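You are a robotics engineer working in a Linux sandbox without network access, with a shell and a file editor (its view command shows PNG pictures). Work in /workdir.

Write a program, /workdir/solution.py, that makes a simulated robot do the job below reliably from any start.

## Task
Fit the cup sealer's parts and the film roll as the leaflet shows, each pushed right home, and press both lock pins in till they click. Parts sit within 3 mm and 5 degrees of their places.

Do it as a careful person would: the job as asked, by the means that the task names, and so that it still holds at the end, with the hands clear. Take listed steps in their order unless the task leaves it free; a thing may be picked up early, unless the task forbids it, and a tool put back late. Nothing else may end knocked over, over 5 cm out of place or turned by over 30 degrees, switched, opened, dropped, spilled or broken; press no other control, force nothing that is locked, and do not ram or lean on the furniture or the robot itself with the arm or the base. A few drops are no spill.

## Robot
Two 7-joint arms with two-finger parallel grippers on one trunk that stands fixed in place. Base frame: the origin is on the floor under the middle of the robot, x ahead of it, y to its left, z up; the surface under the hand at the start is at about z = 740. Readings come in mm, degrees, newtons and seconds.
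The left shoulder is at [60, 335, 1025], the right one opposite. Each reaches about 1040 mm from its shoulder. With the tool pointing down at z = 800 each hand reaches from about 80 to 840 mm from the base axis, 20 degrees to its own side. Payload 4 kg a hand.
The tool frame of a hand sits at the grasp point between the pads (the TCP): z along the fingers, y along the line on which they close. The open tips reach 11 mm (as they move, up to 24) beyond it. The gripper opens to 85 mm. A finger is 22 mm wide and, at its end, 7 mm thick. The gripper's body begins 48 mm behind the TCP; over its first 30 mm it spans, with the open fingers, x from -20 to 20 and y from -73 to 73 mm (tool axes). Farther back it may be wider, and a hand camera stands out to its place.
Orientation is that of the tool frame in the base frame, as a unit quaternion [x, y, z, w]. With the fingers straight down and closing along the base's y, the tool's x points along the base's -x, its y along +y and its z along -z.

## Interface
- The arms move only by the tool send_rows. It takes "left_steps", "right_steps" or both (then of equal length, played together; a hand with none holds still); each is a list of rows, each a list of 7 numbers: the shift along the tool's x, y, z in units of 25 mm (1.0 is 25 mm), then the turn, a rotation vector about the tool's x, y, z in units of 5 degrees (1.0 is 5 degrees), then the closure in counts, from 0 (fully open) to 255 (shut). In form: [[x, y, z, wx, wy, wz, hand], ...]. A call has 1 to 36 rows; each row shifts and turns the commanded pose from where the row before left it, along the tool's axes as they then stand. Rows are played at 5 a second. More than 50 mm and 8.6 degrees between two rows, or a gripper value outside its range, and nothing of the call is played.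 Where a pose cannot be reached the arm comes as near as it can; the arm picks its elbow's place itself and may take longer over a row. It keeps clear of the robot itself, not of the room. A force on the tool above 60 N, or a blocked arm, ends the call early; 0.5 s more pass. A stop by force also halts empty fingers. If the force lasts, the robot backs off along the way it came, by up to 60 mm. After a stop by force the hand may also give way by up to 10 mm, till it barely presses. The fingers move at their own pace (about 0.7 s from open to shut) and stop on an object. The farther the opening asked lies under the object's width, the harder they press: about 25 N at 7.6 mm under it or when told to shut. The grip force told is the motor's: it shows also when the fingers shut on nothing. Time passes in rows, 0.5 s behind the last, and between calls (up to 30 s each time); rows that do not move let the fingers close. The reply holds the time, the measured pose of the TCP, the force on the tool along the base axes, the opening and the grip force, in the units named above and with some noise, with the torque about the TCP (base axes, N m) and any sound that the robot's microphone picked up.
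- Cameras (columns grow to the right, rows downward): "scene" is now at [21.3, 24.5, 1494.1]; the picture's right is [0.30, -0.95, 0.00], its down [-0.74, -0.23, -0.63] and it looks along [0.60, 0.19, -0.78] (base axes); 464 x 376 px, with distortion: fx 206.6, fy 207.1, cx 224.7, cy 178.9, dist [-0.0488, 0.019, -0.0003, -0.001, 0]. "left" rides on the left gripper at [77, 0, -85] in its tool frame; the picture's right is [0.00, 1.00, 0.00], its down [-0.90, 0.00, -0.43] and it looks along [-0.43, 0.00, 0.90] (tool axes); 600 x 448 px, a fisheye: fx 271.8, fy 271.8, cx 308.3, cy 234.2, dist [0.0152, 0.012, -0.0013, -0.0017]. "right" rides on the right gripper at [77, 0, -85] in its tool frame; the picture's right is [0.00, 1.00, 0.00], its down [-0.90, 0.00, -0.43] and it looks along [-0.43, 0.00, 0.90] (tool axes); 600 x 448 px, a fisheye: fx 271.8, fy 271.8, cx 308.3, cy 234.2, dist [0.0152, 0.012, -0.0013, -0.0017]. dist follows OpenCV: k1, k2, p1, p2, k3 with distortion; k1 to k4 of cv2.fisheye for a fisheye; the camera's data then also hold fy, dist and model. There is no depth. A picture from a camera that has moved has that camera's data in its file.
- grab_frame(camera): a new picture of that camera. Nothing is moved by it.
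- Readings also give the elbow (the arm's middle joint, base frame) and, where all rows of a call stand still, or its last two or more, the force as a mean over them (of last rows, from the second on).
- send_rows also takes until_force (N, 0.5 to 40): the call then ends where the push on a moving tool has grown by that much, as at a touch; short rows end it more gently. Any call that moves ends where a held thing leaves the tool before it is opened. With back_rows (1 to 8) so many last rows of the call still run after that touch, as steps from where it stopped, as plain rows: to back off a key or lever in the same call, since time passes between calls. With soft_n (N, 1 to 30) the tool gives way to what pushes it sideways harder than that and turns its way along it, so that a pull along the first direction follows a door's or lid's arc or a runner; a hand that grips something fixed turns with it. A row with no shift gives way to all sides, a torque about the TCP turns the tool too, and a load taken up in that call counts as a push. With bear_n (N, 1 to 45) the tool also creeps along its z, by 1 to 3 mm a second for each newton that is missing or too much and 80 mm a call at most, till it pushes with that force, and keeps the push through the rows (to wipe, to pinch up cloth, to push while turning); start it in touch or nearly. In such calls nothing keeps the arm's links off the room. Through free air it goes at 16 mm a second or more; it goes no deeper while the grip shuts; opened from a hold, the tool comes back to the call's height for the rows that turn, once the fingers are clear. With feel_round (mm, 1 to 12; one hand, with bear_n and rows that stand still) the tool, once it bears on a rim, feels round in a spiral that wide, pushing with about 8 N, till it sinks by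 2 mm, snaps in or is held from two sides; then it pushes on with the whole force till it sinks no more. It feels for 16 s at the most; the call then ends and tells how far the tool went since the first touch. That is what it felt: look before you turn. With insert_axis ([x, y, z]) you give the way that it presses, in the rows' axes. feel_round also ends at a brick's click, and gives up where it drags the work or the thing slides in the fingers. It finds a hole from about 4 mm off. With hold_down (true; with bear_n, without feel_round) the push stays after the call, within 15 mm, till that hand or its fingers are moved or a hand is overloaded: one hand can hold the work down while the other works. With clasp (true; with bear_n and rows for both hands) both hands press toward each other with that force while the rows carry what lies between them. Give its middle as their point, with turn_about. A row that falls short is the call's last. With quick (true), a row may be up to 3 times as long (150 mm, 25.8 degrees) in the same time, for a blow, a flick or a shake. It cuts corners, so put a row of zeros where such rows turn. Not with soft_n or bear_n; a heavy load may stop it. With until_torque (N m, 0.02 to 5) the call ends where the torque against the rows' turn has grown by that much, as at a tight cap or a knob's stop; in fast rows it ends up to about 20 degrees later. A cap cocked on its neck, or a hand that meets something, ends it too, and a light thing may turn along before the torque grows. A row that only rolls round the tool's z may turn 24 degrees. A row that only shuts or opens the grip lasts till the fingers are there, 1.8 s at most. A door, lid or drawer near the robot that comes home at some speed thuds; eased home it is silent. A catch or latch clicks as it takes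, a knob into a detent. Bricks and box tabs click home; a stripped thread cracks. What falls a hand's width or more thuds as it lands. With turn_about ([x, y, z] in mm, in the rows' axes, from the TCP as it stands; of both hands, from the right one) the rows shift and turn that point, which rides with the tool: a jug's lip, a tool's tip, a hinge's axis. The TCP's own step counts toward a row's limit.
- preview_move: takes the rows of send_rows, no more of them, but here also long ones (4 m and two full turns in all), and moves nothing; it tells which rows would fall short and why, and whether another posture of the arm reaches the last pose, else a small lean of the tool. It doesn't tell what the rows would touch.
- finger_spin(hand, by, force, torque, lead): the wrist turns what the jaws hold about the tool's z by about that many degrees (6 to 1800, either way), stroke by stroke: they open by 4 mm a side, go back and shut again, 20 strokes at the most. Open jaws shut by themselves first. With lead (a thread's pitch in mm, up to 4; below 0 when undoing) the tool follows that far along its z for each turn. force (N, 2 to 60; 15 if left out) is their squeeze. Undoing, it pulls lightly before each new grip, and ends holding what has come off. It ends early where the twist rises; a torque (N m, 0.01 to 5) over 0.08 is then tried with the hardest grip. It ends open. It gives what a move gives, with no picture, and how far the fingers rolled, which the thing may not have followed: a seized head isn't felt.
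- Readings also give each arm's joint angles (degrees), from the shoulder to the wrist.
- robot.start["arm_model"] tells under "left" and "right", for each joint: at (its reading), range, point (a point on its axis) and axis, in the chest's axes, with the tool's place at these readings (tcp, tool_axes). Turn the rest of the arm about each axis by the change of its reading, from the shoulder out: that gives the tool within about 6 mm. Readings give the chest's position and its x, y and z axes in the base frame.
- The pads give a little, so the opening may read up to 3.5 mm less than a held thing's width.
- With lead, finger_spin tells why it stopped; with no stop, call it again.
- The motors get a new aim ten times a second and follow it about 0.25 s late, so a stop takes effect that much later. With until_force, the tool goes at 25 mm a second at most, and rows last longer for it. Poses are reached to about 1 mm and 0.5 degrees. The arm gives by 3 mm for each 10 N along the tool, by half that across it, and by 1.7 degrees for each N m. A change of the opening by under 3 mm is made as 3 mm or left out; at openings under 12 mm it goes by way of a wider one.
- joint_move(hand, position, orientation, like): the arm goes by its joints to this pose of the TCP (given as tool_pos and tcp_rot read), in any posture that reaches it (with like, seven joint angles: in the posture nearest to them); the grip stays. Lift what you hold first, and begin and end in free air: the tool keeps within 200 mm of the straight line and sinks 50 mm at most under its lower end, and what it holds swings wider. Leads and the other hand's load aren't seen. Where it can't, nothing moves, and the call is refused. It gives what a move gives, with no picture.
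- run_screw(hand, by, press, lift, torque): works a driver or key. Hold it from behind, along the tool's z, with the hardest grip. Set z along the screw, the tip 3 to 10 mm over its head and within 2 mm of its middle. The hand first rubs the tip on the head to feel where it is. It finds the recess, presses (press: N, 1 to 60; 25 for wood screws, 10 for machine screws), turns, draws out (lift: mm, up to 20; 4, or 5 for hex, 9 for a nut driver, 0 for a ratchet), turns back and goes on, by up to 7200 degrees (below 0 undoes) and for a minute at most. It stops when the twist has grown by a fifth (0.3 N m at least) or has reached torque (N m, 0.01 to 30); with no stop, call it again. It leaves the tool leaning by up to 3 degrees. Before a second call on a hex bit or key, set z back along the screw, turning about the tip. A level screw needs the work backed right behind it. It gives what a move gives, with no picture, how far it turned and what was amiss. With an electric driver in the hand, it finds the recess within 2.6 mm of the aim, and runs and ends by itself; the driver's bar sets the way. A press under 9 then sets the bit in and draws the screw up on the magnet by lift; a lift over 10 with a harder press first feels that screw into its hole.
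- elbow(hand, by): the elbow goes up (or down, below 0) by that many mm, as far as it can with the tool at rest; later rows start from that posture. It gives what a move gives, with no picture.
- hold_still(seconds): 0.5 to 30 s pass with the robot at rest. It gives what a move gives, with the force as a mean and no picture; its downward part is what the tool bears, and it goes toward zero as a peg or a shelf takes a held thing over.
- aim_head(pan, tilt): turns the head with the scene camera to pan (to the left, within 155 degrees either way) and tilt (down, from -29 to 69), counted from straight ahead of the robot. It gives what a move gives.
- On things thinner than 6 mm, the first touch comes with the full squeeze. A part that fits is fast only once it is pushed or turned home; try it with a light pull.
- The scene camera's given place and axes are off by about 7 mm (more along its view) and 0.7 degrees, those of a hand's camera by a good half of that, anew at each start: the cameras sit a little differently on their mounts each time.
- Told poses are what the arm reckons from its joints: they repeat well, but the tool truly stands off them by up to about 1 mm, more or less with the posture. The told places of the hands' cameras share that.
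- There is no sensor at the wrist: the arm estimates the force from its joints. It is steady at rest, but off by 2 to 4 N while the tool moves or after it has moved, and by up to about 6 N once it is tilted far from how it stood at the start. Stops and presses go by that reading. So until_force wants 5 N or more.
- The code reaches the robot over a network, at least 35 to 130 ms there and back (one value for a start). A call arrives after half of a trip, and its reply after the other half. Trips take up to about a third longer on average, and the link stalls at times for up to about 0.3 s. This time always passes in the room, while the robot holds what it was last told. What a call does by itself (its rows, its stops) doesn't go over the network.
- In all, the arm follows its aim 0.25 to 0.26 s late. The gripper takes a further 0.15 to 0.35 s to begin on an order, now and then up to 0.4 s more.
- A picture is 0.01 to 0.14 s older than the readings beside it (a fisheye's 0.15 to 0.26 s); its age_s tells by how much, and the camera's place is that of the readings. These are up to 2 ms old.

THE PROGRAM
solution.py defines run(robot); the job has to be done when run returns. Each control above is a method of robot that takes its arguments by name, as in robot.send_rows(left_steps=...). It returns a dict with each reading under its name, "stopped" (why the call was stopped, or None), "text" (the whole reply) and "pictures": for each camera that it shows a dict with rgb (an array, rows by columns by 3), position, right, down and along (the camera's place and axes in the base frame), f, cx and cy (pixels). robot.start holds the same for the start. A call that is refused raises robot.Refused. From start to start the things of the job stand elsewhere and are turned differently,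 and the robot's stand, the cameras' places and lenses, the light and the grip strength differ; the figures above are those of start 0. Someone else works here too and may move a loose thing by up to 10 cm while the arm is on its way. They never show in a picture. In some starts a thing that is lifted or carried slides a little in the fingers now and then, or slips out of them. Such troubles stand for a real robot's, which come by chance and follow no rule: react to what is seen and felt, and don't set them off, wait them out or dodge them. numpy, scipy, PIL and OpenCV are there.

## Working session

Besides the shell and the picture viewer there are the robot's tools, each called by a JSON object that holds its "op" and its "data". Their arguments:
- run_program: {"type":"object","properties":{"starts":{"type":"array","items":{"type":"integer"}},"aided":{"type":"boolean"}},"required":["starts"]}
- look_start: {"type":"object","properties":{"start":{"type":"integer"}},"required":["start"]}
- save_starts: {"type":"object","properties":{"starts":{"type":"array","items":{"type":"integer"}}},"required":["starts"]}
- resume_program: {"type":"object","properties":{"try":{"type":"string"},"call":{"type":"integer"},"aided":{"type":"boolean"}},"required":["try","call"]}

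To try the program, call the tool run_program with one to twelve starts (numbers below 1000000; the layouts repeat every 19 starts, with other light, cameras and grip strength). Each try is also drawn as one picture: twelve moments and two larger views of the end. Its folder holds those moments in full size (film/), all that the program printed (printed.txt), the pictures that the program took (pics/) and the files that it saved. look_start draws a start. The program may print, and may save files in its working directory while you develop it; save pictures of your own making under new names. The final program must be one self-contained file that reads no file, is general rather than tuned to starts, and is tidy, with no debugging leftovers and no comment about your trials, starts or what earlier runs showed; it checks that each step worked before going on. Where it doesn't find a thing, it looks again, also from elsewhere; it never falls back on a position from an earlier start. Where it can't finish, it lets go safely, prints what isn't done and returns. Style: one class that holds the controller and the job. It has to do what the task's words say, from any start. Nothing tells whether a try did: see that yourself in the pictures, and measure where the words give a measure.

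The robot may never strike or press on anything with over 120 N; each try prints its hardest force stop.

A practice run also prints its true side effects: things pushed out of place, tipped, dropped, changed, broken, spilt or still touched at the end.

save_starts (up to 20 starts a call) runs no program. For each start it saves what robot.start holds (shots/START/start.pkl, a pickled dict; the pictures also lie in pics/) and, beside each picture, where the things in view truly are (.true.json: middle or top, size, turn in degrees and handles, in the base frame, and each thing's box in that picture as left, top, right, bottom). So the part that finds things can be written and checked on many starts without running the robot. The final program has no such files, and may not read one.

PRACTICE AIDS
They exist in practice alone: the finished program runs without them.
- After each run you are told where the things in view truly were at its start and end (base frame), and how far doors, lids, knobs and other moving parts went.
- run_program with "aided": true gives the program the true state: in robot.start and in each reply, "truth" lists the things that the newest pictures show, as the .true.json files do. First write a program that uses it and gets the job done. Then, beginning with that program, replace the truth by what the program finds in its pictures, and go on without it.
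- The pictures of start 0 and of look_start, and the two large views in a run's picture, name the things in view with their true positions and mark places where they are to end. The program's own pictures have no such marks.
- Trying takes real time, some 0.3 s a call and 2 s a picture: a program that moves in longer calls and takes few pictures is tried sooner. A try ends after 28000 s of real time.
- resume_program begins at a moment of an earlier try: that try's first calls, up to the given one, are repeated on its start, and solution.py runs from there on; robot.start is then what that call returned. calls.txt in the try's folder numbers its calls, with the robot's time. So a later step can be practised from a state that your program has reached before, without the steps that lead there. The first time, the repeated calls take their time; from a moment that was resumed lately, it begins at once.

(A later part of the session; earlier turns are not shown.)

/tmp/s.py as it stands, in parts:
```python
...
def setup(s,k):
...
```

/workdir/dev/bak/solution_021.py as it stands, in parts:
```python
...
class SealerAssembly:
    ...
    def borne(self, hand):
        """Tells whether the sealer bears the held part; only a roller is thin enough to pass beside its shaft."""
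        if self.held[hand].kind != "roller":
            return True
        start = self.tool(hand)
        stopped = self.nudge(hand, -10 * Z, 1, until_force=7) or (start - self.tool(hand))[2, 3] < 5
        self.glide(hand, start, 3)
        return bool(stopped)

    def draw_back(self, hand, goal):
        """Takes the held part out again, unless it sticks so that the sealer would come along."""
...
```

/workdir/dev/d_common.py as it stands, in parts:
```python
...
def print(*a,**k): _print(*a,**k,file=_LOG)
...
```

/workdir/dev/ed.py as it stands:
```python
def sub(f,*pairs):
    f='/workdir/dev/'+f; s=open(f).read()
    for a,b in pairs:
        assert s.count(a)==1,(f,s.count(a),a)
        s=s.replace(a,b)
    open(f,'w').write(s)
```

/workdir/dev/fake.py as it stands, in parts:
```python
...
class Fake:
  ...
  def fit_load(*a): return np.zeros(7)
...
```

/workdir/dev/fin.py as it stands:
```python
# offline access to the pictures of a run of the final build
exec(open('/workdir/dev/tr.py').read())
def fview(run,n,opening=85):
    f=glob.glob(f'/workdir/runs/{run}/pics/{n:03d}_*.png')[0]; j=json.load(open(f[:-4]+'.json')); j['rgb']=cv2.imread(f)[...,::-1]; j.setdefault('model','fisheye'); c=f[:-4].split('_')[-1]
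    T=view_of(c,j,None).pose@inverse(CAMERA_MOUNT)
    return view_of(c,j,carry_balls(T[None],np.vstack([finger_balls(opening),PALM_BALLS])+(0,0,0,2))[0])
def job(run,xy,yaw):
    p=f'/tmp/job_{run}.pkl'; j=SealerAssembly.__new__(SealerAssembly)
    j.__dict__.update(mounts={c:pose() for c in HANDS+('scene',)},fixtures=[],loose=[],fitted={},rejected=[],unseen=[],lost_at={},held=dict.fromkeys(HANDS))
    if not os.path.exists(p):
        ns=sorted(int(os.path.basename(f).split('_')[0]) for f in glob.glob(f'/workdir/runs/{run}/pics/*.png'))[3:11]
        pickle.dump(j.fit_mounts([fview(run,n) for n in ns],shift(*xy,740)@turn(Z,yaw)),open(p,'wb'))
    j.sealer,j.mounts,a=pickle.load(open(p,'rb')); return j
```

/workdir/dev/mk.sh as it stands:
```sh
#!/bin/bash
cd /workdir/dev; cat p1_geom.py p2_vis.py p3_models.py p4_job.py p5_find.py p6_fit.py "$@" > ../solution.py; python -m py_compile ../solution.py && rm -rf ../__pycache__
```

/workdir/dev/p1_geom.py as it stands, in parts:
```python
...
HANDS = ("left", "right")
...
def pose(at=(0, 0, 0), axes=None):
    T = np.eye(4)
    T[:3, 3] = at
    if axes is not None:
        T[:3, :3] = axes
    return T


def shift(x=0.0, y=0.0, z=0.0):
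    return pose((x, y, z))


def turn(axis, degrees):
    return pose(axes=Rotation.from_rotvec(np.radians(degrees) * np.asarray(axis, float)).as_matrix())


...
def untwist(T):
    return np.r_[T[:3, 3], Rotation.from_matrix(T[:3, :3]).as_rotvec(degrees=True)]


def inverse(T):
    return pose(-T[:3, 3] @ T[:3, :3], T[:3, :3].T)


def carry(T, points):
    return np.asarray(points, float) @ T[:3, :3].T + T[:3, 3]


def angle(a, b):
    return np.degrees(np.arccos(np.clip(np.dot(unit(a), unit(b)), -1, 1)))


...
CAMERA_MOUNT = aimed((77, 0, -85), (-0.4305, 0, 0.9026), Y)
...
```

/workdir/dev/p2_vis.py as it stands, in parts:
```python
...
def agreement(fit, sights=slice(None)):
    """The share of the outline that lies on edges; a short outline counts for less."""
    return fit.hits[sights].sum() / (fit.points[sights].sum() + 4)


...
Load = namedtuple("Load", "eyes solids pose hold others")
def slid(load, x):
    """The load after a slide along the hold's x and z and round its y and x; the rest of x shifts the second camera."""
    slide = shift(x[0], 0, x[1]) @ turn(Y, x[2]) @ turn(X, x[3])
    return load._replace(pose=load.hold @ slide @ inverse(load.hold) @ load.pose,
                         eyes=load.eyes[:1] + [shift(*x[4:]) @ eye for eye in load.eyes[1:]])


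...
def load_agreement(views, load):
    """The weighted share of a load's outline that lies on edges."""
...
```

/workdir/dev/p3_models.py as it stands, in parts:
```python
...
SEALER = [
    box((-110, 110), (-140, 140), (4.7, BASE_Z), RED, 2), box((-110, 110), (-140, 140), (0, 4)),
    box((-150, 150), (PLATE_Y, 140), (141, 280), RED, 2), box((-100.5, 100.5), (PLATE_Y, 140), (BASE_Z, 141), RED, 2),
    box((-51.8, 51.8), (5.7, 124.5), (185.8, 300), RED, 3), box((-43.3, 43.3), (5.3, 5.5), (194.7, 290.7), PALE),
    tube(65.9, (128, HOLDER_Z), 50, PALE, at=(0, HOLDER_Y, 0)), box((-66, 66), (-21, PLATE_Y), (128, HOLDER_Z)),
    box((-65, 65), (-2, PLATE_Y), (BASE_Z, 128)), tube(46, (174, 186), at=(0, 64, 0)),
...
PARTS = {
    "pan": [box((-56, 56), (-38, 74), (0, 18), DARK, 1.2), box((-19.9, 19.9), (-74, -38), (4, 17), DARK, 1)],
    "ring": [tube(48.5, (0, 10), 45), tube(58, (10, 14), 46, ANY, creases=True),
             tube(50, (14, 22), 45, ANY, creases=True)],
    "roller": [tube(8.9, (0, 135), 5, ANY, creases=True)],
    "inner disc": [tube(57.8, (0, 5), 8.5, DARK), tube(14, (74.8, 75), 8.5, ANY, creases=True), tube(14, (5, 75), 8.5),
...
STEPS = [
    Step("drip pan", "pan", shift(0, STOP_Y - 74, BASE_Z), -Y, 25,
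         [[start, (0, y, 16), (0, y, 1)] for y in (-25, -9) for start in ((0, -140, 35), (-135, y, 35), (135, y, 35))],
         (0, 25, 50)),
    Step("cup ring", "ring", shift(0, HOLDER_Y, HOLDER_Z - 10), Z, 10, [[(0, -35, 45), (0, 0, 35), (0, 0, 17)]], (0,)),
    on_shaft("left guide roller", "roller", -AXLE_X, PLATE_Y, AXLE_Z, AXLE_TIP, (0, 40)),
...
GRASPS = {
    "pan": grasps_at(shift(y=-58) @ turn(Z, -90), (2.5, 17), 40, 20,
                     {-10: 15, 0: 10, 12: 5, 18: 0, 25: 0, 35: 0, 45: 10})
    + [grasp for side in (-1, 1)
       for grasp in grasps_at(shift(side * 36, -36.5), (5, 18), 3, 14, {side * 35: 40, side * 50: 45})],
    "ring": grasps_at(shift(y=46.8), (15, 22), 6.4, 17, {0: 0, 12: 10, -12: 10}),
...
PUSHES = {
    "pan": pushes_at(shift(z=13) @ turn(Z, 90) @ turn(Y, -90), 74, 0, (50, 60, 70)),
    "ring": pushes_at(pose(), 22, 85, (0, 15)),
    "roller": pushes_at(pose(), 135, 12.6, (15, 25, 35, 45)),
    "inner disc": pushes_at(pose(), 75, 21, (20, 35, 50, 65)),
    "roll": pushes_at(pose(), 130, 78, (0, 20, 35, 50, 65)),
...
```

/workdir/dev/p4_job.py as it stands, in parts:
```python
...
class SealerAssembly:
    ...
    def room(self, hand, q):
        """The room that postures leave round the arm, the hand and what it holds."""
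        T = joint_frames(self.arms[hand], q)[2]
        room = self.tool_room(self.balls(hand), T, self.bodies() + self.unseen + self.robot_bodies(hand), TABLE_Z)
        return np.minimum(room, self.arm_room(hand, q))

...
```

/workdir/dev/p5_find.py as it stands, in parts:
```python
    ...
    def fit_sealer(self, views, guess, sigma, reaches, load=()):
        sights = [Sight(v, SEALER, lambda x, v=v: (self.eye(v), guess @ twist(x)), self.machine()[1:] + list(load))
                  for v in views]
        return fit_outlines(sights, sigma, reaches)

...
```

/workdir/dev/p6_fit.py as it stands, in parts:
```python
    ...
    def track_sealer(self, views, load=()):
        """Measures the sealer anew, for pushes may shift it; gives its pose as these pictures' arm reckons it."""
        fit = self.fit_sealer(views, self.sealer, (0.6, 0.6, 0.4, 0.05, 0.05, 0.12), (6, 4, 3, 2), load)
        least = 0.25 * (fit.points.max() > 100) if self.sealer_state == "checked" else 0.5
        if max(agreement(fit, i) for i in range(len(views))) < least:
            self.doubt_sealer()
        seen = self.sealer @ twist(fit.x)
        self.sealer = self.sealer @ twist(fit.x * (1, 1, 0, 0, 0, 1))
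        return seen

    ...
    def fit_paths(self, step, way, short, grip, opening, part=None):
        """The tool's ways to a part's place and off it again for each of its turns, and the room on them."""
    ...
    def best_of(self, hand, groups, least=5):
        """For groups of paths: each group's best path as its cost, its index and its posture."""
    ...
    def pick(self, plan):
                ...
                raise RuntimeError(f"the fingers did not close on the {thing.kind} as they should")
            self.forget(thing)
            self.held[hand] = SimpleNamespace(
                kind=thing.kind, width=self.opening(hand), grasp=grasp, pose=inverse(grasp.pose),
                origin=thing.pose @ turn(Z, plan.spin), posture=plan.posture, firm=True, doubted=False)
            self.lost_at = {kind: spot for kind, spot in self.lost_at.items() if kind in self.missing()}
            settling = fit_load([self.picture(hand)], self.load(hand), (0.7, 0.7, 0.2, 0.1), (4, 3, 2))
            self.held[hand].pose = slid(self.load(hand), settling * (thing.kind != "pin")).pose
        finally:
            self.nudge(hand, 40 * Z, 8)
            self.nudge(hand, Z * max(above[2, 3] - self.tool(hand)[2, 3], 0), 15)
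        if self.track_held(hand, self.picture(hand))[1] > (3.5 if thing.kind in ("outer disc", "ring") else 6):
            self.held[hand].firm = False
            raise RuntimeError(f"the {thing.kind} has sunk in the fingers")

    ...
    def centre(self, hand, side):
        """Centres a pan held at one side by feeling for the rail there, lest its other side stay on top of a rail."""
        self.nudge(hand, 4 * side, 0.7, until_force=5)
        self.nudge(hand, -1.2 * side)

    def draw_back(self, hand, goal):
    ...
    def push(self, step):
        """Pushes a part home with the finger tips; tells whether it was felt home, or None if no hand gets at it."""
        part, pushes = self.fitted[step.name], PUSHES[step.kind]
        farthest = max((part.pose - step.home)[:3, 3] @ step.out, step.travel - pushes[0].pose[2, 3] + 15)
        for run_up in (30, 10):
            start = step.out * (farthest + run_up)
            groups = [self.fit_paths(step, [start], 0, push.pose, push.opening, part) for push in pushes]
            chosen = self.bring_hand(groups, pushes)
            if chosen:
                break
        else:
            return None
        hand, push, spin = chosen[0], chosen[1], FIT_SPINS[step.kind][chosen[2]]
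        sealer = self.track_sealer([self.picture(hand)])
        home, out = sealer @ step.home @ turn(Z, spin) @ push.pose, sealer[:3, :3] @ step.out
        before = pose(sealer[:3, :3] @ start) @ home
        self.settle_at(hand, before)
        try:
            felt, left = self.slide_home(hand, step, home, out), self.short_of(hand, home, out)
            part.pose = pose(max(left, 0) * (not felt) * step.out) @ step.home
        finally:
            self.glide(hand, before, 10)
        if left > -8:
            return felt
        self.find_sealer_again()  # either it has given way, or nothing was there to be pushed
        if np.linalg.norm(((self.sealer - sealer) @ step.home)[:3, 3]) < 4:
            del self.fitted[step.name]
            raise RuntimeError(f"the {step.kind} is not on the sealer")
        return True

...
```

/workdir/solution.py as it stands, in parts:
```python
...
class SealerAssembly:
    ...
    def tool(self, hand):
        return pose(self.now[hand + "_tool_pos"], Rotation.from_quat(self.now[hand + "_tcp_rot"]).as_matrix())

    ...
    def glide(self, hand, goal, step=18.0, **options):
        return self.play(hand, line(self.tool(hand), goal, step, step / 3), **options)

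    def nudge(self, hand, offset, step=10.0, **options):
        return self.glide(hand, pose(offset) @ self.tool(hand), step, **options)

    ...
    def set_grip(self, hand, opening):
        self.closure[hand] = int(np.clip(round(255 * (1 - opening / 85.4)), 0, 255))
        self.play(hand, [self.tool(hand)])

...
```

```bash
cd /workdir/dev; export OMP_NUM_THREADS=1 OPENBLAS_NUM_THREADS=1; cat > /tmp/b.py <<'E'
exec(open('/workdir/dev/fin.py').read())
from multiprocessing import Pool
def one(run):
    out=[]; P=lambda *a: out.append(' '.join(str(x) for x in a))
    j=job(run,(547,100),-10); S0=j.sealer; P(run,'survey sealer',untwist(S0)[[0,1,2,5]].round(2).tolist())
    ns=sorted((int(os.path.basename(f).split('_')[0]),f[:-4].split('_')[-1]) for f in glob.glob(f'/workdir/runs/{run}/pics/*.png'))[11:32]
    g=[g for g in GRASPS['pan'] if g.width==3 and abs(angle(g.pose[:3,2],-Z)-50)<1 and g.pose[0,3]<0 and g.pose[2,0]>0][0]
    ov=[]
    for n,c in ns:
        v=fview(run,n,3); T=v.pose@inverse(CAMERA_MOUNT); at=carry(inverse(S0),T[:3,3])
        if T[2,3]>1150: ov.append(v); P(n,c,'overview'); continue
        if c!='right' or n>235: continue
        load=Load([CAMERA_MOUNT@j.mounts[c]],PARTS['pan'],inverse(g.pose),g.hold,[(SEALER,inverse(T)@S0)])
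        x=fit_load([v],load,(2,2,2,.5),(6,4,3,2)); l=slid(load,x)
        f=j.fit_sealer([v],S0,(3,3,3,.05,.05,.5),(6,4,3,2),[(PARTS['pan'],T@l.pose)])
        P(n,'tool',at,'slide',x[:4],f'{load_agreement([v],l):.2f} {load_agreement([v],load):.2f}','pan in sealer',untwist(inverse(S0)@T@l.pose),'sealer',f.x[[0,1,2,5]],f'{agreement(f):.2f}/{f.points.sum()}')
    if ov:
        f=j.fit_sealer(ov[:4],S0,(12,12,.01,.01,.01,5),(14,12,8,5,3,2)); P('again',f.x[[0,1,5]].round(2).tolist(),agreement(f))
    return '\n'.join(out)
with Pool(2) as p: print('\n'.join(p.map(one,['022_start237','021_start218'])))
E
python /tmp/b.py; cat ../runs/021_start218/printed.txt;  sed -n 135,175p ../runs/021_start218/calls.txt | tr '\n' ';'
```

```text
022_start237 survey sealer [547.36, 101.47, 740.43, -9.82]
69 tool [   2.1 -162.1  310.2] slide [-0.1 -0.5 -0.9  0. ] 0.10 0.09 pan in sealer [ -12.6 -146.   248.7  -54.8  -47.   129.3] sealer [-1.7 -0.3  0.8 -0.1] 0.74/479
79 tool [  81.  -109.   306.7] slide [-0.1  1.7  1.  -0.2] 0.20 0.17 pan in sealer [ 86.3 -58.4 264.4  41.3  88.7 -37.4] sealer [-2.6 -1.9 -0.6  0. ] 0.72/357
88 tool [-198.3 -235.9  134.1] slide [-0.1 -0.1  0.1  0. ] 0.06 0.06 pan in sealer [-154.5 -274.8  105.    -0.     0.1  -80.2] sealer [ 0.   0.4  0.2 -0.1] 0.58/22
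95 tool [-198.5 -235.4   79.5] slide [ 0.8  0.6 -0.9 -0. ] 0.05 0.03 pan in sealer [-154.3 -275.2   49.7    0.9    0.2  -80.2] sealer [ 0.   1.2  0.5 -0. ] 0.75/12
101 tool [-199.2 -235.5   49.1] slide [ 1.3  0.9 -1.4 -0. ] 0.06 0.03 pan in sealer [-154.9 -275.3   18.3    1.4    1.   -80.1] sealer [ 0.   1.7  0.8 -0. ] 0.33/5
109 tool [-198.5 -236.6   34.9] slide [ 1.3  0.2 -0.3 -0. ] 0.67 0.70 pan in sealer [-154.4 -276.7    5.3    0.2    0.4  -80. ] sealer [0. 0. 0. 0.] 0.00/0
113 tool [-198.4 -236.6  133.9] slide [0.7 1.  0.3 0.2] 0.91 0.85 pan in sealer [-154.6 -276.6  104.2   -0.1   -0.4  -80.5] sealer [ 0.   0.2  0.1 -0.1] 0.62/22
124 tool [-181.4 -150.8   79.7] slide [ 1.5  0.7 -4.5  0.1] 0.92 0.11 pan in sealer [-135.3 -114.    47.2    0.     4.5    0.3] sealer [ 0.7 -0.9 -0.  -0.2] 0.55/261
128 tool [-182.8 -151.4   78.6] slide [ 1.5  0.9 -4.4  0. ] 0.92 0.11 pan in sealer [-134.1 -114.4   50.2    0.3   -0.5    0.3] sealer [ 1.4 -0.7  0.2 -0.5] 0.51/297
143 left overview
152 right overview
160 left overview
168 right overview
181 tool [-182.6 -135.1   78. ] slide [ 3.4  1.8 -6.  -0.8] 0.86 0.03 pan in sealer [-132.3  -98.4   47.3   -0.6    1.1    0.3] sealer [ 1.3 -1.3  1.8 -0.2] 0.55/307
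188 tool [ -45.8 -133.8   60.8] slide [-2.7 -0.1  3.3  0.6] 0.61 0.03 pan in sealer [  0.1 -96.8  38.6   0.9  -8.4   0.3] sealer [ 1.  -1.5 -0.3 -0.1] 0.47/374
212 tool [ -95.  -342.1  144.9] slide [ 0.2 -0.   0.  -0. ] 0.00 0.00 pan in sealer [-106.7 -306.8   90.8  -13.1   48.8   27.8] sealer [ 1.3 -0.6 -2.1  0. ] 0.85/44
219 tool [ -94.9 -341.4   90.3] slide [ 0.5 -0.6  0.4  0. ] 0.02 0.02 pan in sealer [-106.  -305.9   36.3  -13.3   48.4   28.1] sealer [ 1.1 -1.  -1.4  0.1] 0.82/18
225 tool [ -95.1 -342.3   59.4] slide [-0.7 -0.1 -0.5  0.1] 0.03 0.02 pan in sealer [-107.6 -307.1    6.2  -12.8   49.4   27.8] sealer [ 0.8 -1.  -1.5  0.1] 0.64/7
232 tool [ -95.  -342.2   45.4] slide [-0.2  0.3 -0.3  0. ] 0.02 0.01 pan in sealer [-107.4 -307.2   -8.6  -13.    49.2   27.9] sealer [0. 0. 0. 0.] 0.00/0
again [-0.35, 0.32, 0.11] 0.610803324099723
021_start218 survey sealer [548.08, 100.84, 740.89, -9.85]
68 tool [-197.8 -234.8  133.4] slide [ 0.9  0.1  0.5 -0. ] 0.12 0.09 pan in sealer [-154.1 -275.   104.2   -0.2   -0.2  -80.5] sealer [0.  3.2 1.2 0. ] 0.55/16
75 tool [-198.2 -234.8   79.5] slide [ 0.3  0.6 -0.8 -0.1] 0.05 0.02 pan in sealer [-154.3 -273.7   49.1    0.6    0.8  -80. ] sealer [-0. -0. -0.  0.] 0.15/9
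82 tool [-198.3 -235.9   48.9] slide [-0.1 -0.1  0.  -0. ] 0.07 0.07 pan in sealer [-154.5 -274.6   19.8    0.     0.1  -80. ] sealer [0. 0. 0. 0.] 0.00/0
89 tool [-198.2 -235.6   34.5] slide [0.1 0.  0.1 0.3] 0.81 0.79 pan in sealer [-154.2 -274.5    5.4    0.3   -0.1  -80. ] sealer [0. 0. 0. 0.] 0.00/0
94 tool [-198.4 -235.3  133.4] slide [ 0.  -0.1  0.   0.1] 0.95 0.95 pan in sealer [-154.7 -274.7  104.5   -0.1   -0.1  -80.4] sealer [ 0.   3.1  1.1 -0. ] 0.55/16
106 tool [-181.  -149.8   79.8] slide [ 0.5 -1.2 -2.6 -0.3] 0.90 0.33 pan in sealer [-135.2 -113.2   50.2   -0.2    2.7    0.1] sealer [-0.4 -0.2  0.5 -0.2] 0.58/259
112 tool [ -45.9 -149.6   60.2] slide [0.4 0.5 0.3 0.1] 0.79 0.80 pan in sealer [   0.9 -113.4   31.1    0.1   -0.6   -0.5] sealer [-0.7 -1.2 -0.  -0. ] 0.47/283
129 left overview
138 right overview
146 left overview
154 right overview
168 tool [-180.9 -133.7   79.1] slide [ 3.2  2.2 -4.9  0.1] 0.63 0.03 pan in sealer [-133.   -97.1   44.8    0.2    5.    -0.1] sealer [-0.4 -0.5 -0.  -0.1] 0.61/268
172 tool [-183.1 -133.3   80. ] slide [ 3.3  2.2 -5.3  0.1] 0.43 0.04 pan in sealer [-132.   -96.9   50.5    0.1   -0.4   -0.1] sealer [-0.5 -0.3  0.7 -0.2] 0.55/317
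178 tool [ -48.3 -133.5   61. ] slide [-2.7 -1.7  0.4 -0. ] 0.29 0.01 pan in sealer [ -2.9 -96.6  38.3   0.3  -5.8   0.4] sealer [-0.6 -1.  -0.1  0.2] 0.44/374
199 tool [ -96.1 -341.3  144.3] slide [-0.2  1.  -0.5 -0.1] 0.02 0.00 pan in sealer [-109.1 -306.6   89.9  -13.1   49.3   28. ] sealer [ 0.1 -0.2 -0.9 -0.1] 0.85/42
205 tool [ -96.2 -341.5   89.6] slide [-1.   0.3 -0.3  0. ] 0.02 0.02 pan in sealer [-109.1 -306.7   36.3  -13.    49.2   27.9] sealer [ 0.2 -0.5 -0.6  0. ] 0.79/15
212 tool [ -95.4 -341.    59. ] slide [-0.4  0.5  0.2 -0.1] 0.02 0.02 pan in sealer [-107.3 -306.3    4.9  -13.2   48.7   27.3] sealer [-0.  -0.4 -0.5  0. ] 0.33/2
219 tool [ -94.7 -341.3   45.1] slide [ 0.2 -0.2  0.2 -0. ] 0.03 0.02 pan in sealer [-106.2 -306.2   -9.   -13.3   48.7   27.7] sealer [0. 0. 0. 0.] 0.00/0
223 tool [ -95.  -341.   143.5] slide [ 0.3 -0.5 -0.1  0.1] 0.03 0.02 pan in sealer [-106.4 -305.7   89.6  -13.3   48.9   27.8] sealer [-0.   0.1 -0.9 -0. ] 0.84/41
229 tool [ -41.  -131.   211.7] slide [-0.2  0.7 -0.5 -0. ] 0.04 0.02 pan in sealer [ -75.7 -143.7  157.4  -52.3   30.2  110.6] sealer [-0.5 -1.1  0.1  0.1] 0.58/450
235 tool [-41.1 -95.5 202.6] slide [ 0.3  0.8 -0.3 -0. ] 0.03 0.04 pan in sealer [ -76.1 -107.9  148.   -52.    30.2  110.7] sealer [-0.6 -1.  -0.1  0. ] 0.63/454
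again [0.45, 0.09, 0.07] 0.6244784422809457
drip pan: the sealer may have been shifted
film roll: it is not right home
film roll: it is not right home
take-up spool: the spool is no longer where it was seen
All parts are fitted.
135 325.8 s joint_move;136 330.7 s joint_move;137 332.1 s joint_move;138 333.2 s hold_still;139 333.3 s grab_frame;140 335.2 s send_rows;141 336.8 s joint_move;142 337.9 s hold_still;143 338.0 s grab_frame;144 344.9 s send_rows;145 345.6 s send_rows;146 346.4 s send_rows;147 347.2 s send_rows;148 348.3 s hold_still;149 348.4 s grab_frame;150 349.5 s send_rows;151 350.3 s send_rows;152 351.1 s send_rows;153 351.9 s send_rows;154 354.6 s send_rows;155 356.8 s send_rows;156 357.6 s send_rows;157 358.4 s send_rows;158 361.0 s send_rows;159 362.2 s send_rows;160 363.6 s send_rows;161 366.6 s send_rows;162 371.4 s send_rows;163 374.1 s joint_move;164 376.2 s joint_move;165 378.8 s joint_move;166 381.4 s joint_move;167 382.5 s hold_still;168 382.6 s grab_frame;169 385.9 s send_rows;170 386.7 s send_rows;171 387.5 s send_rows;172 388.3 s send_rows;173 389.4 s hold_still;174 389.5 s grab_frame;175 392.0 s send_rows;
```

```bash
cd /workdir/dev; export OMP_NUM_THREADS=1 OPENBLAS_NUM_THREADS=1; cat > /tmp/c.py <<'E'
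exec(open('/workdir/dev/fin.py').read())
run='022_start223'; S=shift(484,100,740)@turn(Z,-88)
L=[l.split() for l in open(f'/workdir/runs/{run}/calls.txt') if 'grab_frame' in l]
ns=sorted((int(os.path.basename(f).split('_')[0]),f[:-4].split('_')[-1]) for f in glob.glob(f'/workdir/runs/{run}/pics/*.png'))[3:]
for (n,c),l in zip(ns,L):
    j=json.load(open(f'/workdir/runs/{run}/pics/{n:03d}_{c}.json')); T=pose(j['position'],np.column_stack([j[k] for k in('right','down','along')]))@inverse(CAMERA_MOUNT); T=inverse(S)@T
    if 180<n<560: print(n,c,l[0],l[1],T[:3,3].round(),'z',T[:3,2].round(2).tolist(),'x',T[:3,0].round(2).tolist())
E
python /tmp/c.py
```

```text
185 right 158 301.0 [295.  20. 243.] z [-0.63, 0.13, -0.77] x [0.75, -0.16, -0.64]
192 right 164 307.3 [294.  20. 190.] z [-0.63, 0.14, -0.77] x [0.75, -0.16, -0.64]
198 right 170 312.7 [295.  20. 158.] z [-0.62, 0.14, -0.77] x [0.75, -0.15, -0.64]
205 right 177 318.8 [294.  20. 145.] z [-0.63, 0.13, -0.77] x [0.75, -0.16, -0.64]
210 right 181 323.1 [294.  19. 243.] z [-0.63, 0.13, -0.77] x [0.75, -0.16, -0.64]
216 right 187 335.0 [ -82. -193.  164.] z [0.0, 0.77, -0.64] x [0.0, 0.64, 0.77]
223 right 193 340.8 [ -82. -166.  165.] z [0.0, 0.76, -0.64] x [0.01, 0.64, 0.76]
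243 right 212 372.4 [-82. -65. 157.] z [0.07, 0.91, -0.42] x [-0.15, 0.42, 0.89]
267 left 234 414.9 [224.  18. 245.] z [-0.15, 0.48, -0.87] x [0.27, -0.82, -0.5]
273 left 240 421.2 [224.  19. 191.] z [-0.15, 0.47, -0.87] x [0.27, -0.83, -0.49]
280 left 246 426.6 [224.  19. 160.] z [-0.15, 0.48, -0.87] x [0.27, -0.82, -0.5]
287 left 253 432.6 [225.  18. 147.] z [-0.15, 0.47, -0.87] x [0.26, -0.83, -0.49]
291 left 257 436.9 [224.  18. 244.] z [-0.15, 0.47, -0.87] x [0.26, -0.83, -0.49]
298 left 263 450.9 [  87. -195.  161.] z [-0.32, 0.87, -0.38] x [0.56, 0.5, 0.66]
313 left 276 476.8 [ -65. -182.  475.] z [0.01, 0.17, -0.98] x [-0.03, -0.98, -0.17]
325 right 287 503.1 [ 253. -193.  475.] z [0.0, 0.17, -0.99] x [-0.04, -0.98, -0.17]
332 left 294 517.6 [-252.  -85.  475.] z [0.0, 0.17, -0.99] x [-0.04, -0.98, -0.17]
340 right 301 530.5 [ 446. -109.  475.] z [0.01, 0.17, -0.99] x [-0.03, -0.98, -0.17]
352 left 312 574.8 [  96. -195.  161.] z [-0.34, 0.86, -0.38] x [0.55, 0.51, 0.66]
358 left 318 580.4 [  95. -167.  162.] z [-0.34, 0.86, -0.39] x [0.55, 0.51, 0.66]
379 left 338 614.1 [ 86. -65. 155.] z [-0.22, 0.96, -0.16] x [0.73, 0.28, 0.62]
398 left 356 643.5 [-400.   -5.  177.] z [0.37, 0.6, -0.71] x [-0.37, -0.61, -0.71]
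404 left 362 650.0 [-401.   -5.  123.] z [0.37, 0.6, -0.71] x [-0.37, -0.6, -0.71]
411 left 368 655.8 [-401.   -5.   91.] z [0.37, 0.6, -0.71] x [-0.37, -0.6, -0.71]
418 left 375 662.3 [-401.   -5.   78.] z [0.37, 0.6, -0.71] x [-0.38, -0.61, -0.7]
422 left 379 666.6 [-401.   -6.  176.] z [0.37, 0.6, -0.71] x [-0.38, -0.61, -0.7]
427 left 384 677.7 [ -98. -169.  280.] z [-0.2, 0.7, -0.68] x [0.16, 0.71, 0.68]
430 left 387 680.7 [ -99. -140.  281.] z [-0.2, 0.7, -0.68] x [0.17, 0.71, 0.68]
445 left 401 704.6 [-111. -102.  257.] z [-0.01, 0.42, -0.91] x [-0.03, 0.91, 0.42]
462 left 417 734.9 [-261. -100.  231.] z [0.57, 0.08, -0.82] x [-0.81, -0.11, -0.57]
468 left 423 741.3 [-261. -100.  178.] z [0.57, 0.08, -0.82] x [-0.81, -0.11, -0.58]
474 left 429 747.1 [-262. -101.  147.] z [0.56, 0.08, -0.82] x [-0.82, -0.11, -0.57]
481 left 436 754.2 [-261. -100.  133.] z [0.57, 0.08, -0.82] x [-0.81, -0.12, -0.58]
485 left 440 758.6 [-261. -100.  230.] z [0.57, 0.08, -0.82] x [-0.81, -0.12, -0.58]
492 left 446 771.4 [-133. -224.  272.] z [-0.43, 0.81, -0.4] x [0.57, 0.59, 0.58]
498 left 452 777.3 [-135. -196.  273.] z [-0.43, 0.81, -0.41] x [0.56, 0.59, 0.58]
516 left 470 806.9 [-111. -112.  240.] z [-0.57, 0.81, -0.15] x [0.78, 0.59, 0.21]
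533 left 486 835.5 [-413. -126.  164.] z [-0.44, -0.23, -0.87] x [0.76, 0.41, -0.5]
539 left 492 842.1 [-412. -126.  110.] z [-0.44, -0.24, -0.86] x [0.76, 0.41, -0.5]
545 left 498 847.6 [-412. -126.   79.] z [-0.44, -0.24, -0.87] x [0.76, 0.41, -0.5]
553 left 505 854.0 [-411. -125.   66.] z [-0.44, -0.23, -0.87] x [0.76, 0.41, -0.5]
557 left 509 858.1 [-411. -125.  164.] z [-0.44, -0.23, -0.87] x [0.76, 0.41, -0.5]
```

View /workdir/runs/022_start223/film.png

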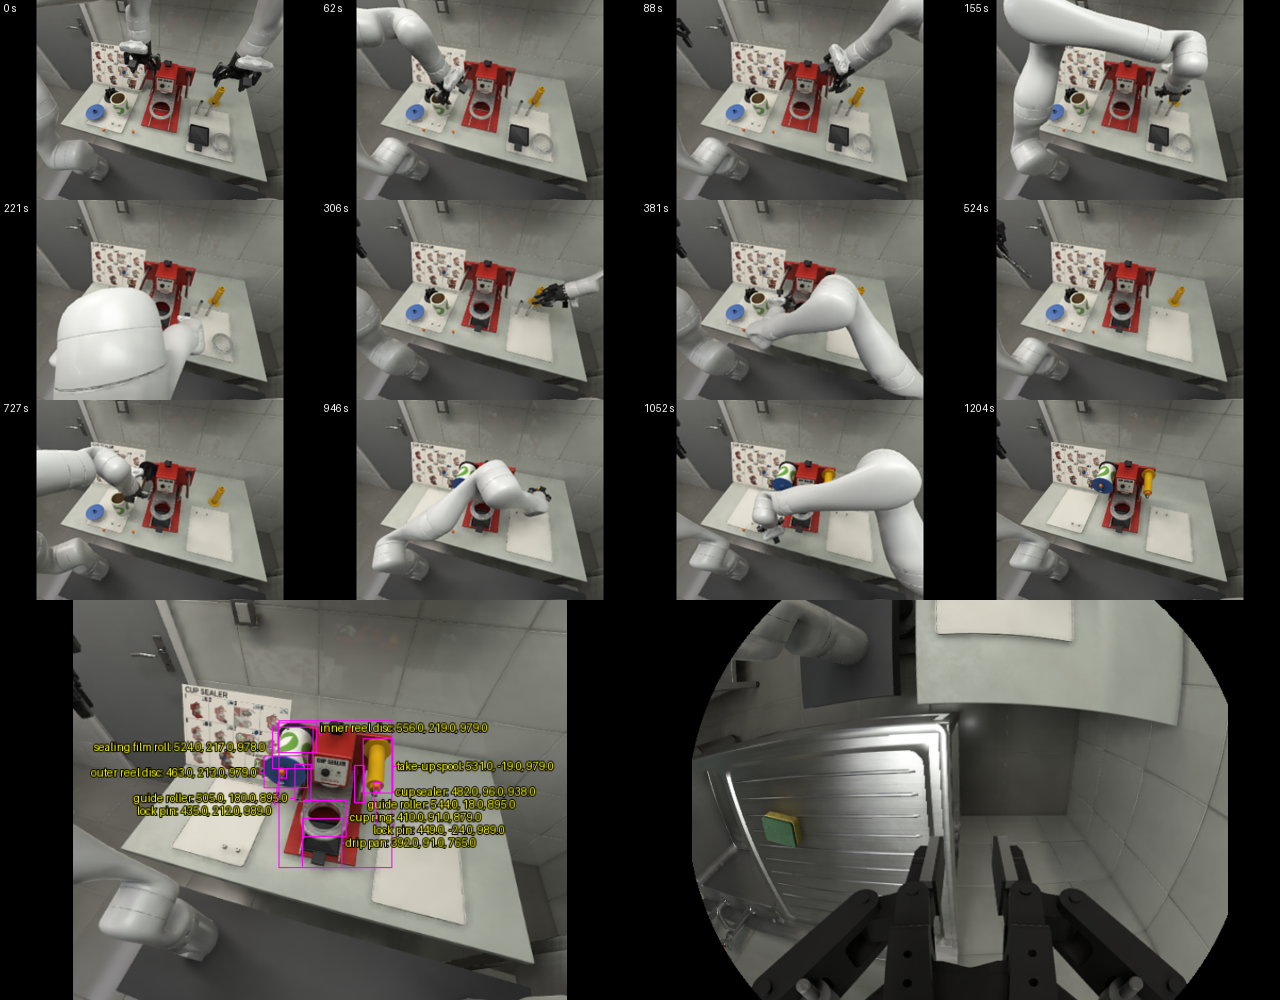

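```bash
cd /workdir/runs; python - <<'E'
import cv2,numpy as np
ims=[cv2.imread(f'022_start223/pics/{n}.png') for n in ('223_right','243_right','298_left','313_left','352_left','430_left')]
cv2.imwrite('/tmp/m.png',np.vstack([np.hstack(ims[:3]),np.hstack(ims[3:])]))
E
sed -n 192,234p 022_start223/calls.txt | tr '\n' ';'
```

```text
192 340.7 s hold_still;193 340.8 s grab_frame;194 342.3 s send_rows;195 343.0 s send_rows;196 343.8 s send_rows;197 344.6 s send_rows;198 347.1 s send_rows;199 349.5 s send_rows;200 351.9 s send_rows;201 354.2 s send_rows;202 356.6 s send_rows;203 359.1 s send_rows;204 361.2 s send_rows;205 362.0 s send_rows;206 363.2 s send_rows;207 364.6 s send_rows;208 367.9 s send_rows;209 369.6 s send_rows;210 371.3 s joint_move;211 372.3 s hold_still;212 372.4 s grab_frame;213 373.3 s send_rows;214 374.1 s send_rows;215 374.9 s send_rows;216 375.6 s send_rows;217 377.4 s send_rows;218 380.6 s send_rows;219 381.9 s send_rows;220 385.9 s joint_move;221 388.2 s joint_move;222 390.8 s joint_move;223 393.4 s joint_move;224 395.8 s joint_move;225 398.2 s joint_move;226 399.4 s send_rows;227 402.4 s joint_move;228 404.9 s joint_move;229 407.3 s joint_move;230 408.6 s joint_move;231 411.2 s joint_move;232 413.8 s joint_move;233 414.9 s hold_still;234 414.9 s grab_frame;
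```

View /tmp/m.png

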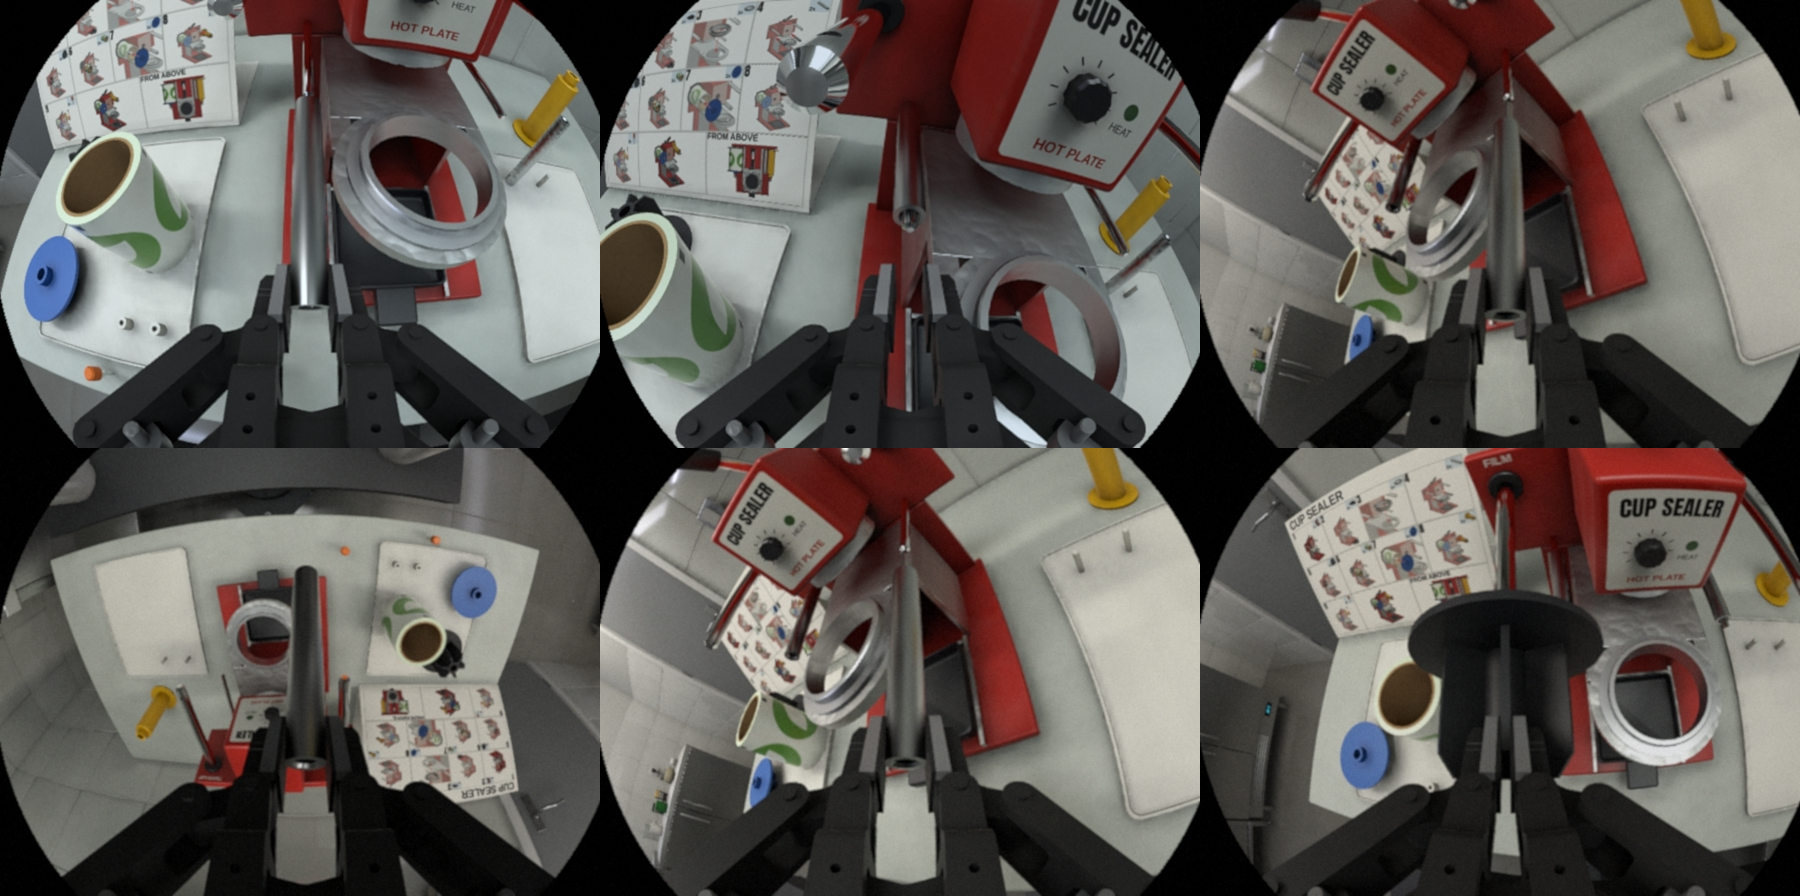

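```bash
cd /workdir/dev; export OMP_NUM_THREADS=1 OPENBLAS_NUM_THREADS=1; cat > /tmp/p.py <<'E'
exec(open('/tmp/s.py').read().split("if __name__=='__main__':\n  test")[0])
from multiprocessing import Pool
def one(s):
    out=[]
    for k in (2,3):
        j=setup(s,k+1); step=STEPS[k]; part=j.fitted[step.name]; pushes=PUSHES['roller']; start=step.out*38
        for extra in (0,8):
            groups=[j.fit_paths(step,[start],0,p.pose,p.opening+extra,part) for p in pushes]
            o=[(c+p.cost,h,g.room[i],angle(p.pose[:3,2],-Z)) for h in HANDS for p,g,(c,i,q) in zip(pushes,groups,j.best_of(h,groups)) if np.isfinite(c)]
            out.append('c%.0f %.1s room %.0f t%.0f'%min(o) if o else 'NONE')
    return f'{s} '+' | '.join(out)
with Pool(2) as p:
    for x in p.imap(one,(0,1,2,3,9,11,14,17)): print(x,flush=True)
E
python /tmp/p.py; cd ../runs; python - <<'E'
import glob,re,collections
for kind in ('guide roller','inner reel disc','take-up spool','film roll'):
  v=[]
  for f in sorted(glob.glob('01[6-9]_*/log.txt')+glob.glob('020_*/log.txt')):
    for m in re.finditer(r'PUSH [a-z ]*'+kind+r'\n(.*?)pushed',open(f).read(),re.S):
        l=re.findall(r'o ([\d.]+) STOP row (\d+).*\n.*left (-?[\d.]+) felt',m.group(1))
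        if l: v.append(tuple(map(float,l[-1])))
  import numpy as np; v=np.array(v); print(kind,len(v),*[np.percentile(v[:,i],(0,5,50,95,100)).round(1) for i in range(3)])
E
```

```text
0 c61 l room 5 t35 | c55 l room 9 t45 | c61 l room 5 t35 | c57 l room 9 t45
1 c69 r room 5 t15 | c58 r room 9 t15 | c70 l room 5 t15 | c59 l room 9 t15
2 c70 r room 5 t15 | c58 r room 9 t15 | c70 r room 5 t15 | c58 r room 9 t15
3 c70 r room 5 t15 | c58 r room 9 t15 | c70 l room 5 t15 | c58 l room 9 t15
9 c65 r room 5 t35 | c61 l room 9 t35 | c61 r room 5 t15 | c51 r room 9 t15
11 c65 r room 5 t35 | c60 r room 7 t45 | c60 r room 5 t15 | c50 r room 9 t15
14 c73 r room 5 t35 | c69 r room 7 t35 | c70 l room 5 t15 | c59 l room 9 t15
17 c66 l room 5 t35 | c61 l room 7 t45 | c63 l room 5 t35 | c55 l room 9 t45
guide roller 80 [12.  12.2 12.7 13.  13.3] [ 8.  9. 10. 11. 12.] [-2.1 -0.5  0.1  0.7  1. ]
inner reel disc 38 [20.6 20.7 20.8 21.1 21.6] [ 7.   7.   9.  10.1 11. ] [-2.  -0.4  0.4  1.2  1.9]
take-up spool 28 [30.7 30.8 31.2 31.7 31.7] [ 8.   8.   9.  12.3 14. ] [-1.8 -1.3  0.   0.9  1.7]
film roll 45 [68.3 76.5 78.  78.7 78.8] [ 3.   3.2  9.  11.8 15. ] [-6.2 -1.3  0.9 11.2 19.6]
```

```bash
cd /workdir/dev; export OMP_NUM_THREADS=1 OPENBLAS_NUM_THREADS=1; cat > /tmp/e.py <<'E'
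from ed import sub
sub('p6_fit.py',
('''        self.nudge(hand, 4 * side, 0.7, until_force=5)
        self.nudge(hand, -1.2 * side)
''','''        self.nudge(hand, 14 * side, 1, until_force=6)
        self.nudge(hand, -0.7 * side)
'''),
('''        for run_up in (30, 10):
            start = step.out * (farthest + run_up)
            groups = [self.fit_paths(step, [start], 0, push.pose, push.opening, part) for push in pushes]
''','''        spread = 9 * (step.kind in ("roller", "inner disc"))  # their narrow ends may jam between the tips
        for run_up in (30, 10):
            start = step.out * (farthest + run_up)
            groups = [self.fit_paths(step, [start], 0, push.pose, push.opening + spread, part) for push in pushes]
'''),
('''        finally:
            self.glide(hand, before, 10)
''','''        finally:
            if spread:
                self.set_grip(hand, push.opening + spread)
            self.glide(hand, before, 10)
'''),
('''        least = 0.25 * (fit.points.max() > 100) if self.sealer_state == "checked" else 0.5
''','''        least = 0.5 if self.fitted else 0.4
        if self.sealer_state == "checked":
            least = 0.25 * (fit.points.max() > 100)
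'''))
E
PYTHONPATH=.:$PYTHONPATH python /tmp/e.py; ./mk.sh; grep -n '.\{121,\}' ../solution.py; cat > /tmp/p2.py <<'E'
exec(open('/tmp/s.py').read().split("if __name__=='__main__':\n  test")[0])
from multiprocessing import Pool
def one(s):
    out=[]
    for k in (2,3,4):
        j=setup(s,k+1); step=STEPS[k]; part=j.fitted[step.name]; pushes=PUSHES[step.kind]; start=step.out*(30+max(0,step.travel-pushes[0].pose[2,3]+15))
        groups=[j.fit_paths(step,[start],0,p.pose,p.opening+9,part) for p in pushes]
        o=[(c+p.cost,h,g.room[i],angle(p.pose[:3,2],-Z)) for h in HANDS for p,g,(c,i,q) in zip(pushes,groups,j.best_of(h,groups)) if np.isfinite(c)]
        out.append('c%.0f %.1s room %.0f t%.0f'%min(o) if o else 'NONE')
    return f'{s} '+' | '.join(out)
with Pool(2) as p:
    for x in p.imap(one,range(19)): print(x,flush=True)
E
python /tmp/p2.py
```

```text
0 c54 l room 9 t45 | c56 l room 9 t45 | c50 l room 9 t35
1 c56 r room 10 t15 | c57 l room 10 t15 | c57 r room 10 t50
2 c57 r room 10 t15 | c57 r room 10 t15 | c57 l room 10 t65
3 c57 r room 10 t15 | c57 l room 10 t15 | c58 l room 10 t65
4 c56 r room 10 t15 | c57 l room 10 t15 | c58 l room 10 t65
5 c57 r room 10 t15 | c57 l room 10 t15 | c58 r room 10 t50
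6 c57 r room 10 t15 | c56 r room 10 t25 | c52 l room 10 t50
7 c57 r room 10 t15 | c58 l room 10 t15 | c58 r room 10 t50
8 c57 r room 10 t15 | c57 l room 10 t15 | c56 l room 10 t65
9 c59 r room 10 t15 | c48 r room 10 t15 | c51 r room 9 t35
10 c56 r room 10 t15 | c57 l room 10 t15 | c58 l room 10 t65
11 c60 l room 10 t45 | c48 r room 10 t15 | c50 r room 9 t35
12 c60 r room 10 t15 | c57 l room 10 t15 | c58 r room 10 t50
13 c56 r room 10 t15 | c57 l room 10 t15 | c58 l room 10 t65
14 c69 r room 7 t35 | c57 l room 10 t15 | c59 r room 10 t50
15 c57 r room 10 t15 | c56 l room 10 t15 | c55 l room 10 t65
16 c54 r room 10 t15 | c57 l room 10 t15 | c55 r room 10 t50
17 c63 l room 7 t45 | c55 l room 9 t45 | c54 l room 9 t35
18 c56 r room 10 t15 | c57 l room 10 t15 | c57 l room 10 t65
```

```bash
cd /workdir/dev; export OMP_NUM_THREADS=1 OPENBLAS_NUM_THREADS=1; cat > /tmp/e.py <<'E'
from ed import sub
sub('p6_fit.py',
('''        self.nudge(hand, 14 * side, 1, until_force=6)
        self.nudge(hand, -0.7 * side)
''','''        start = self.tool(hand)
        if not self.nudge(hand, 14 * side, 0.7, until_force=5):
            self.glide(hand, start, 3)
            raise RuntimeError("the pan is not between its rails")
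        self.nudge(hand, -0.7 * side)
'''))
E
PYTHONPATH=.:$PYTHONPATH python /tmp/e.py; ./mk.sh; grep -n '.\{121,\}' ../solution.py; python -c "exec(open('/workdir/solution.py').read())"; diff bak/solution_022.py ../solution.py; cp ../solution.py bak/solution_023.py; tar czf bak/r023.tgz p?_*.py
```

```text
1451c1451,1453
<         least = 0.25 * (fit.points.max() > 100) if self.sealer_state == "checked" else 0.5
---
>         least = 0.5 if self.fitted else 0.4
>         if self.sealer_state == "checked":
>             least = 0.25 * (fit.points.max() > 100)
1775,1776c1777,1781
<         self.nudge(hand, 4 * side, 0.7, until_force=5)
<         self.nudge(hand, -1.2 * side)
---
>         start = self.tool(hand)
>         if not self.nudge(hand, 14 * side, 0.7, until_force=5):
>             self.glide(hand, start, 3)
>             raise RuntimeError("the pan is not between its rails")
>         self.nudge(hand, -0.7 * side)
1856a1862
>         spread = 9 * (step.kind in ("roller", "inner disc"))  # their narrow ends may jam between the tips
1859c1865
<             groups = [self.fit_paths(step, [start], 0, push.pose, push.opening, part) for push in pushes]
---
>             groups = [self.fit_paths(step, [start], 0, push.pose, push.opening + spread, part) for push in pushes]
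1873a1880,1881
>             if spread:
>                 self.set_grip(hand, push.opening + spread)
```

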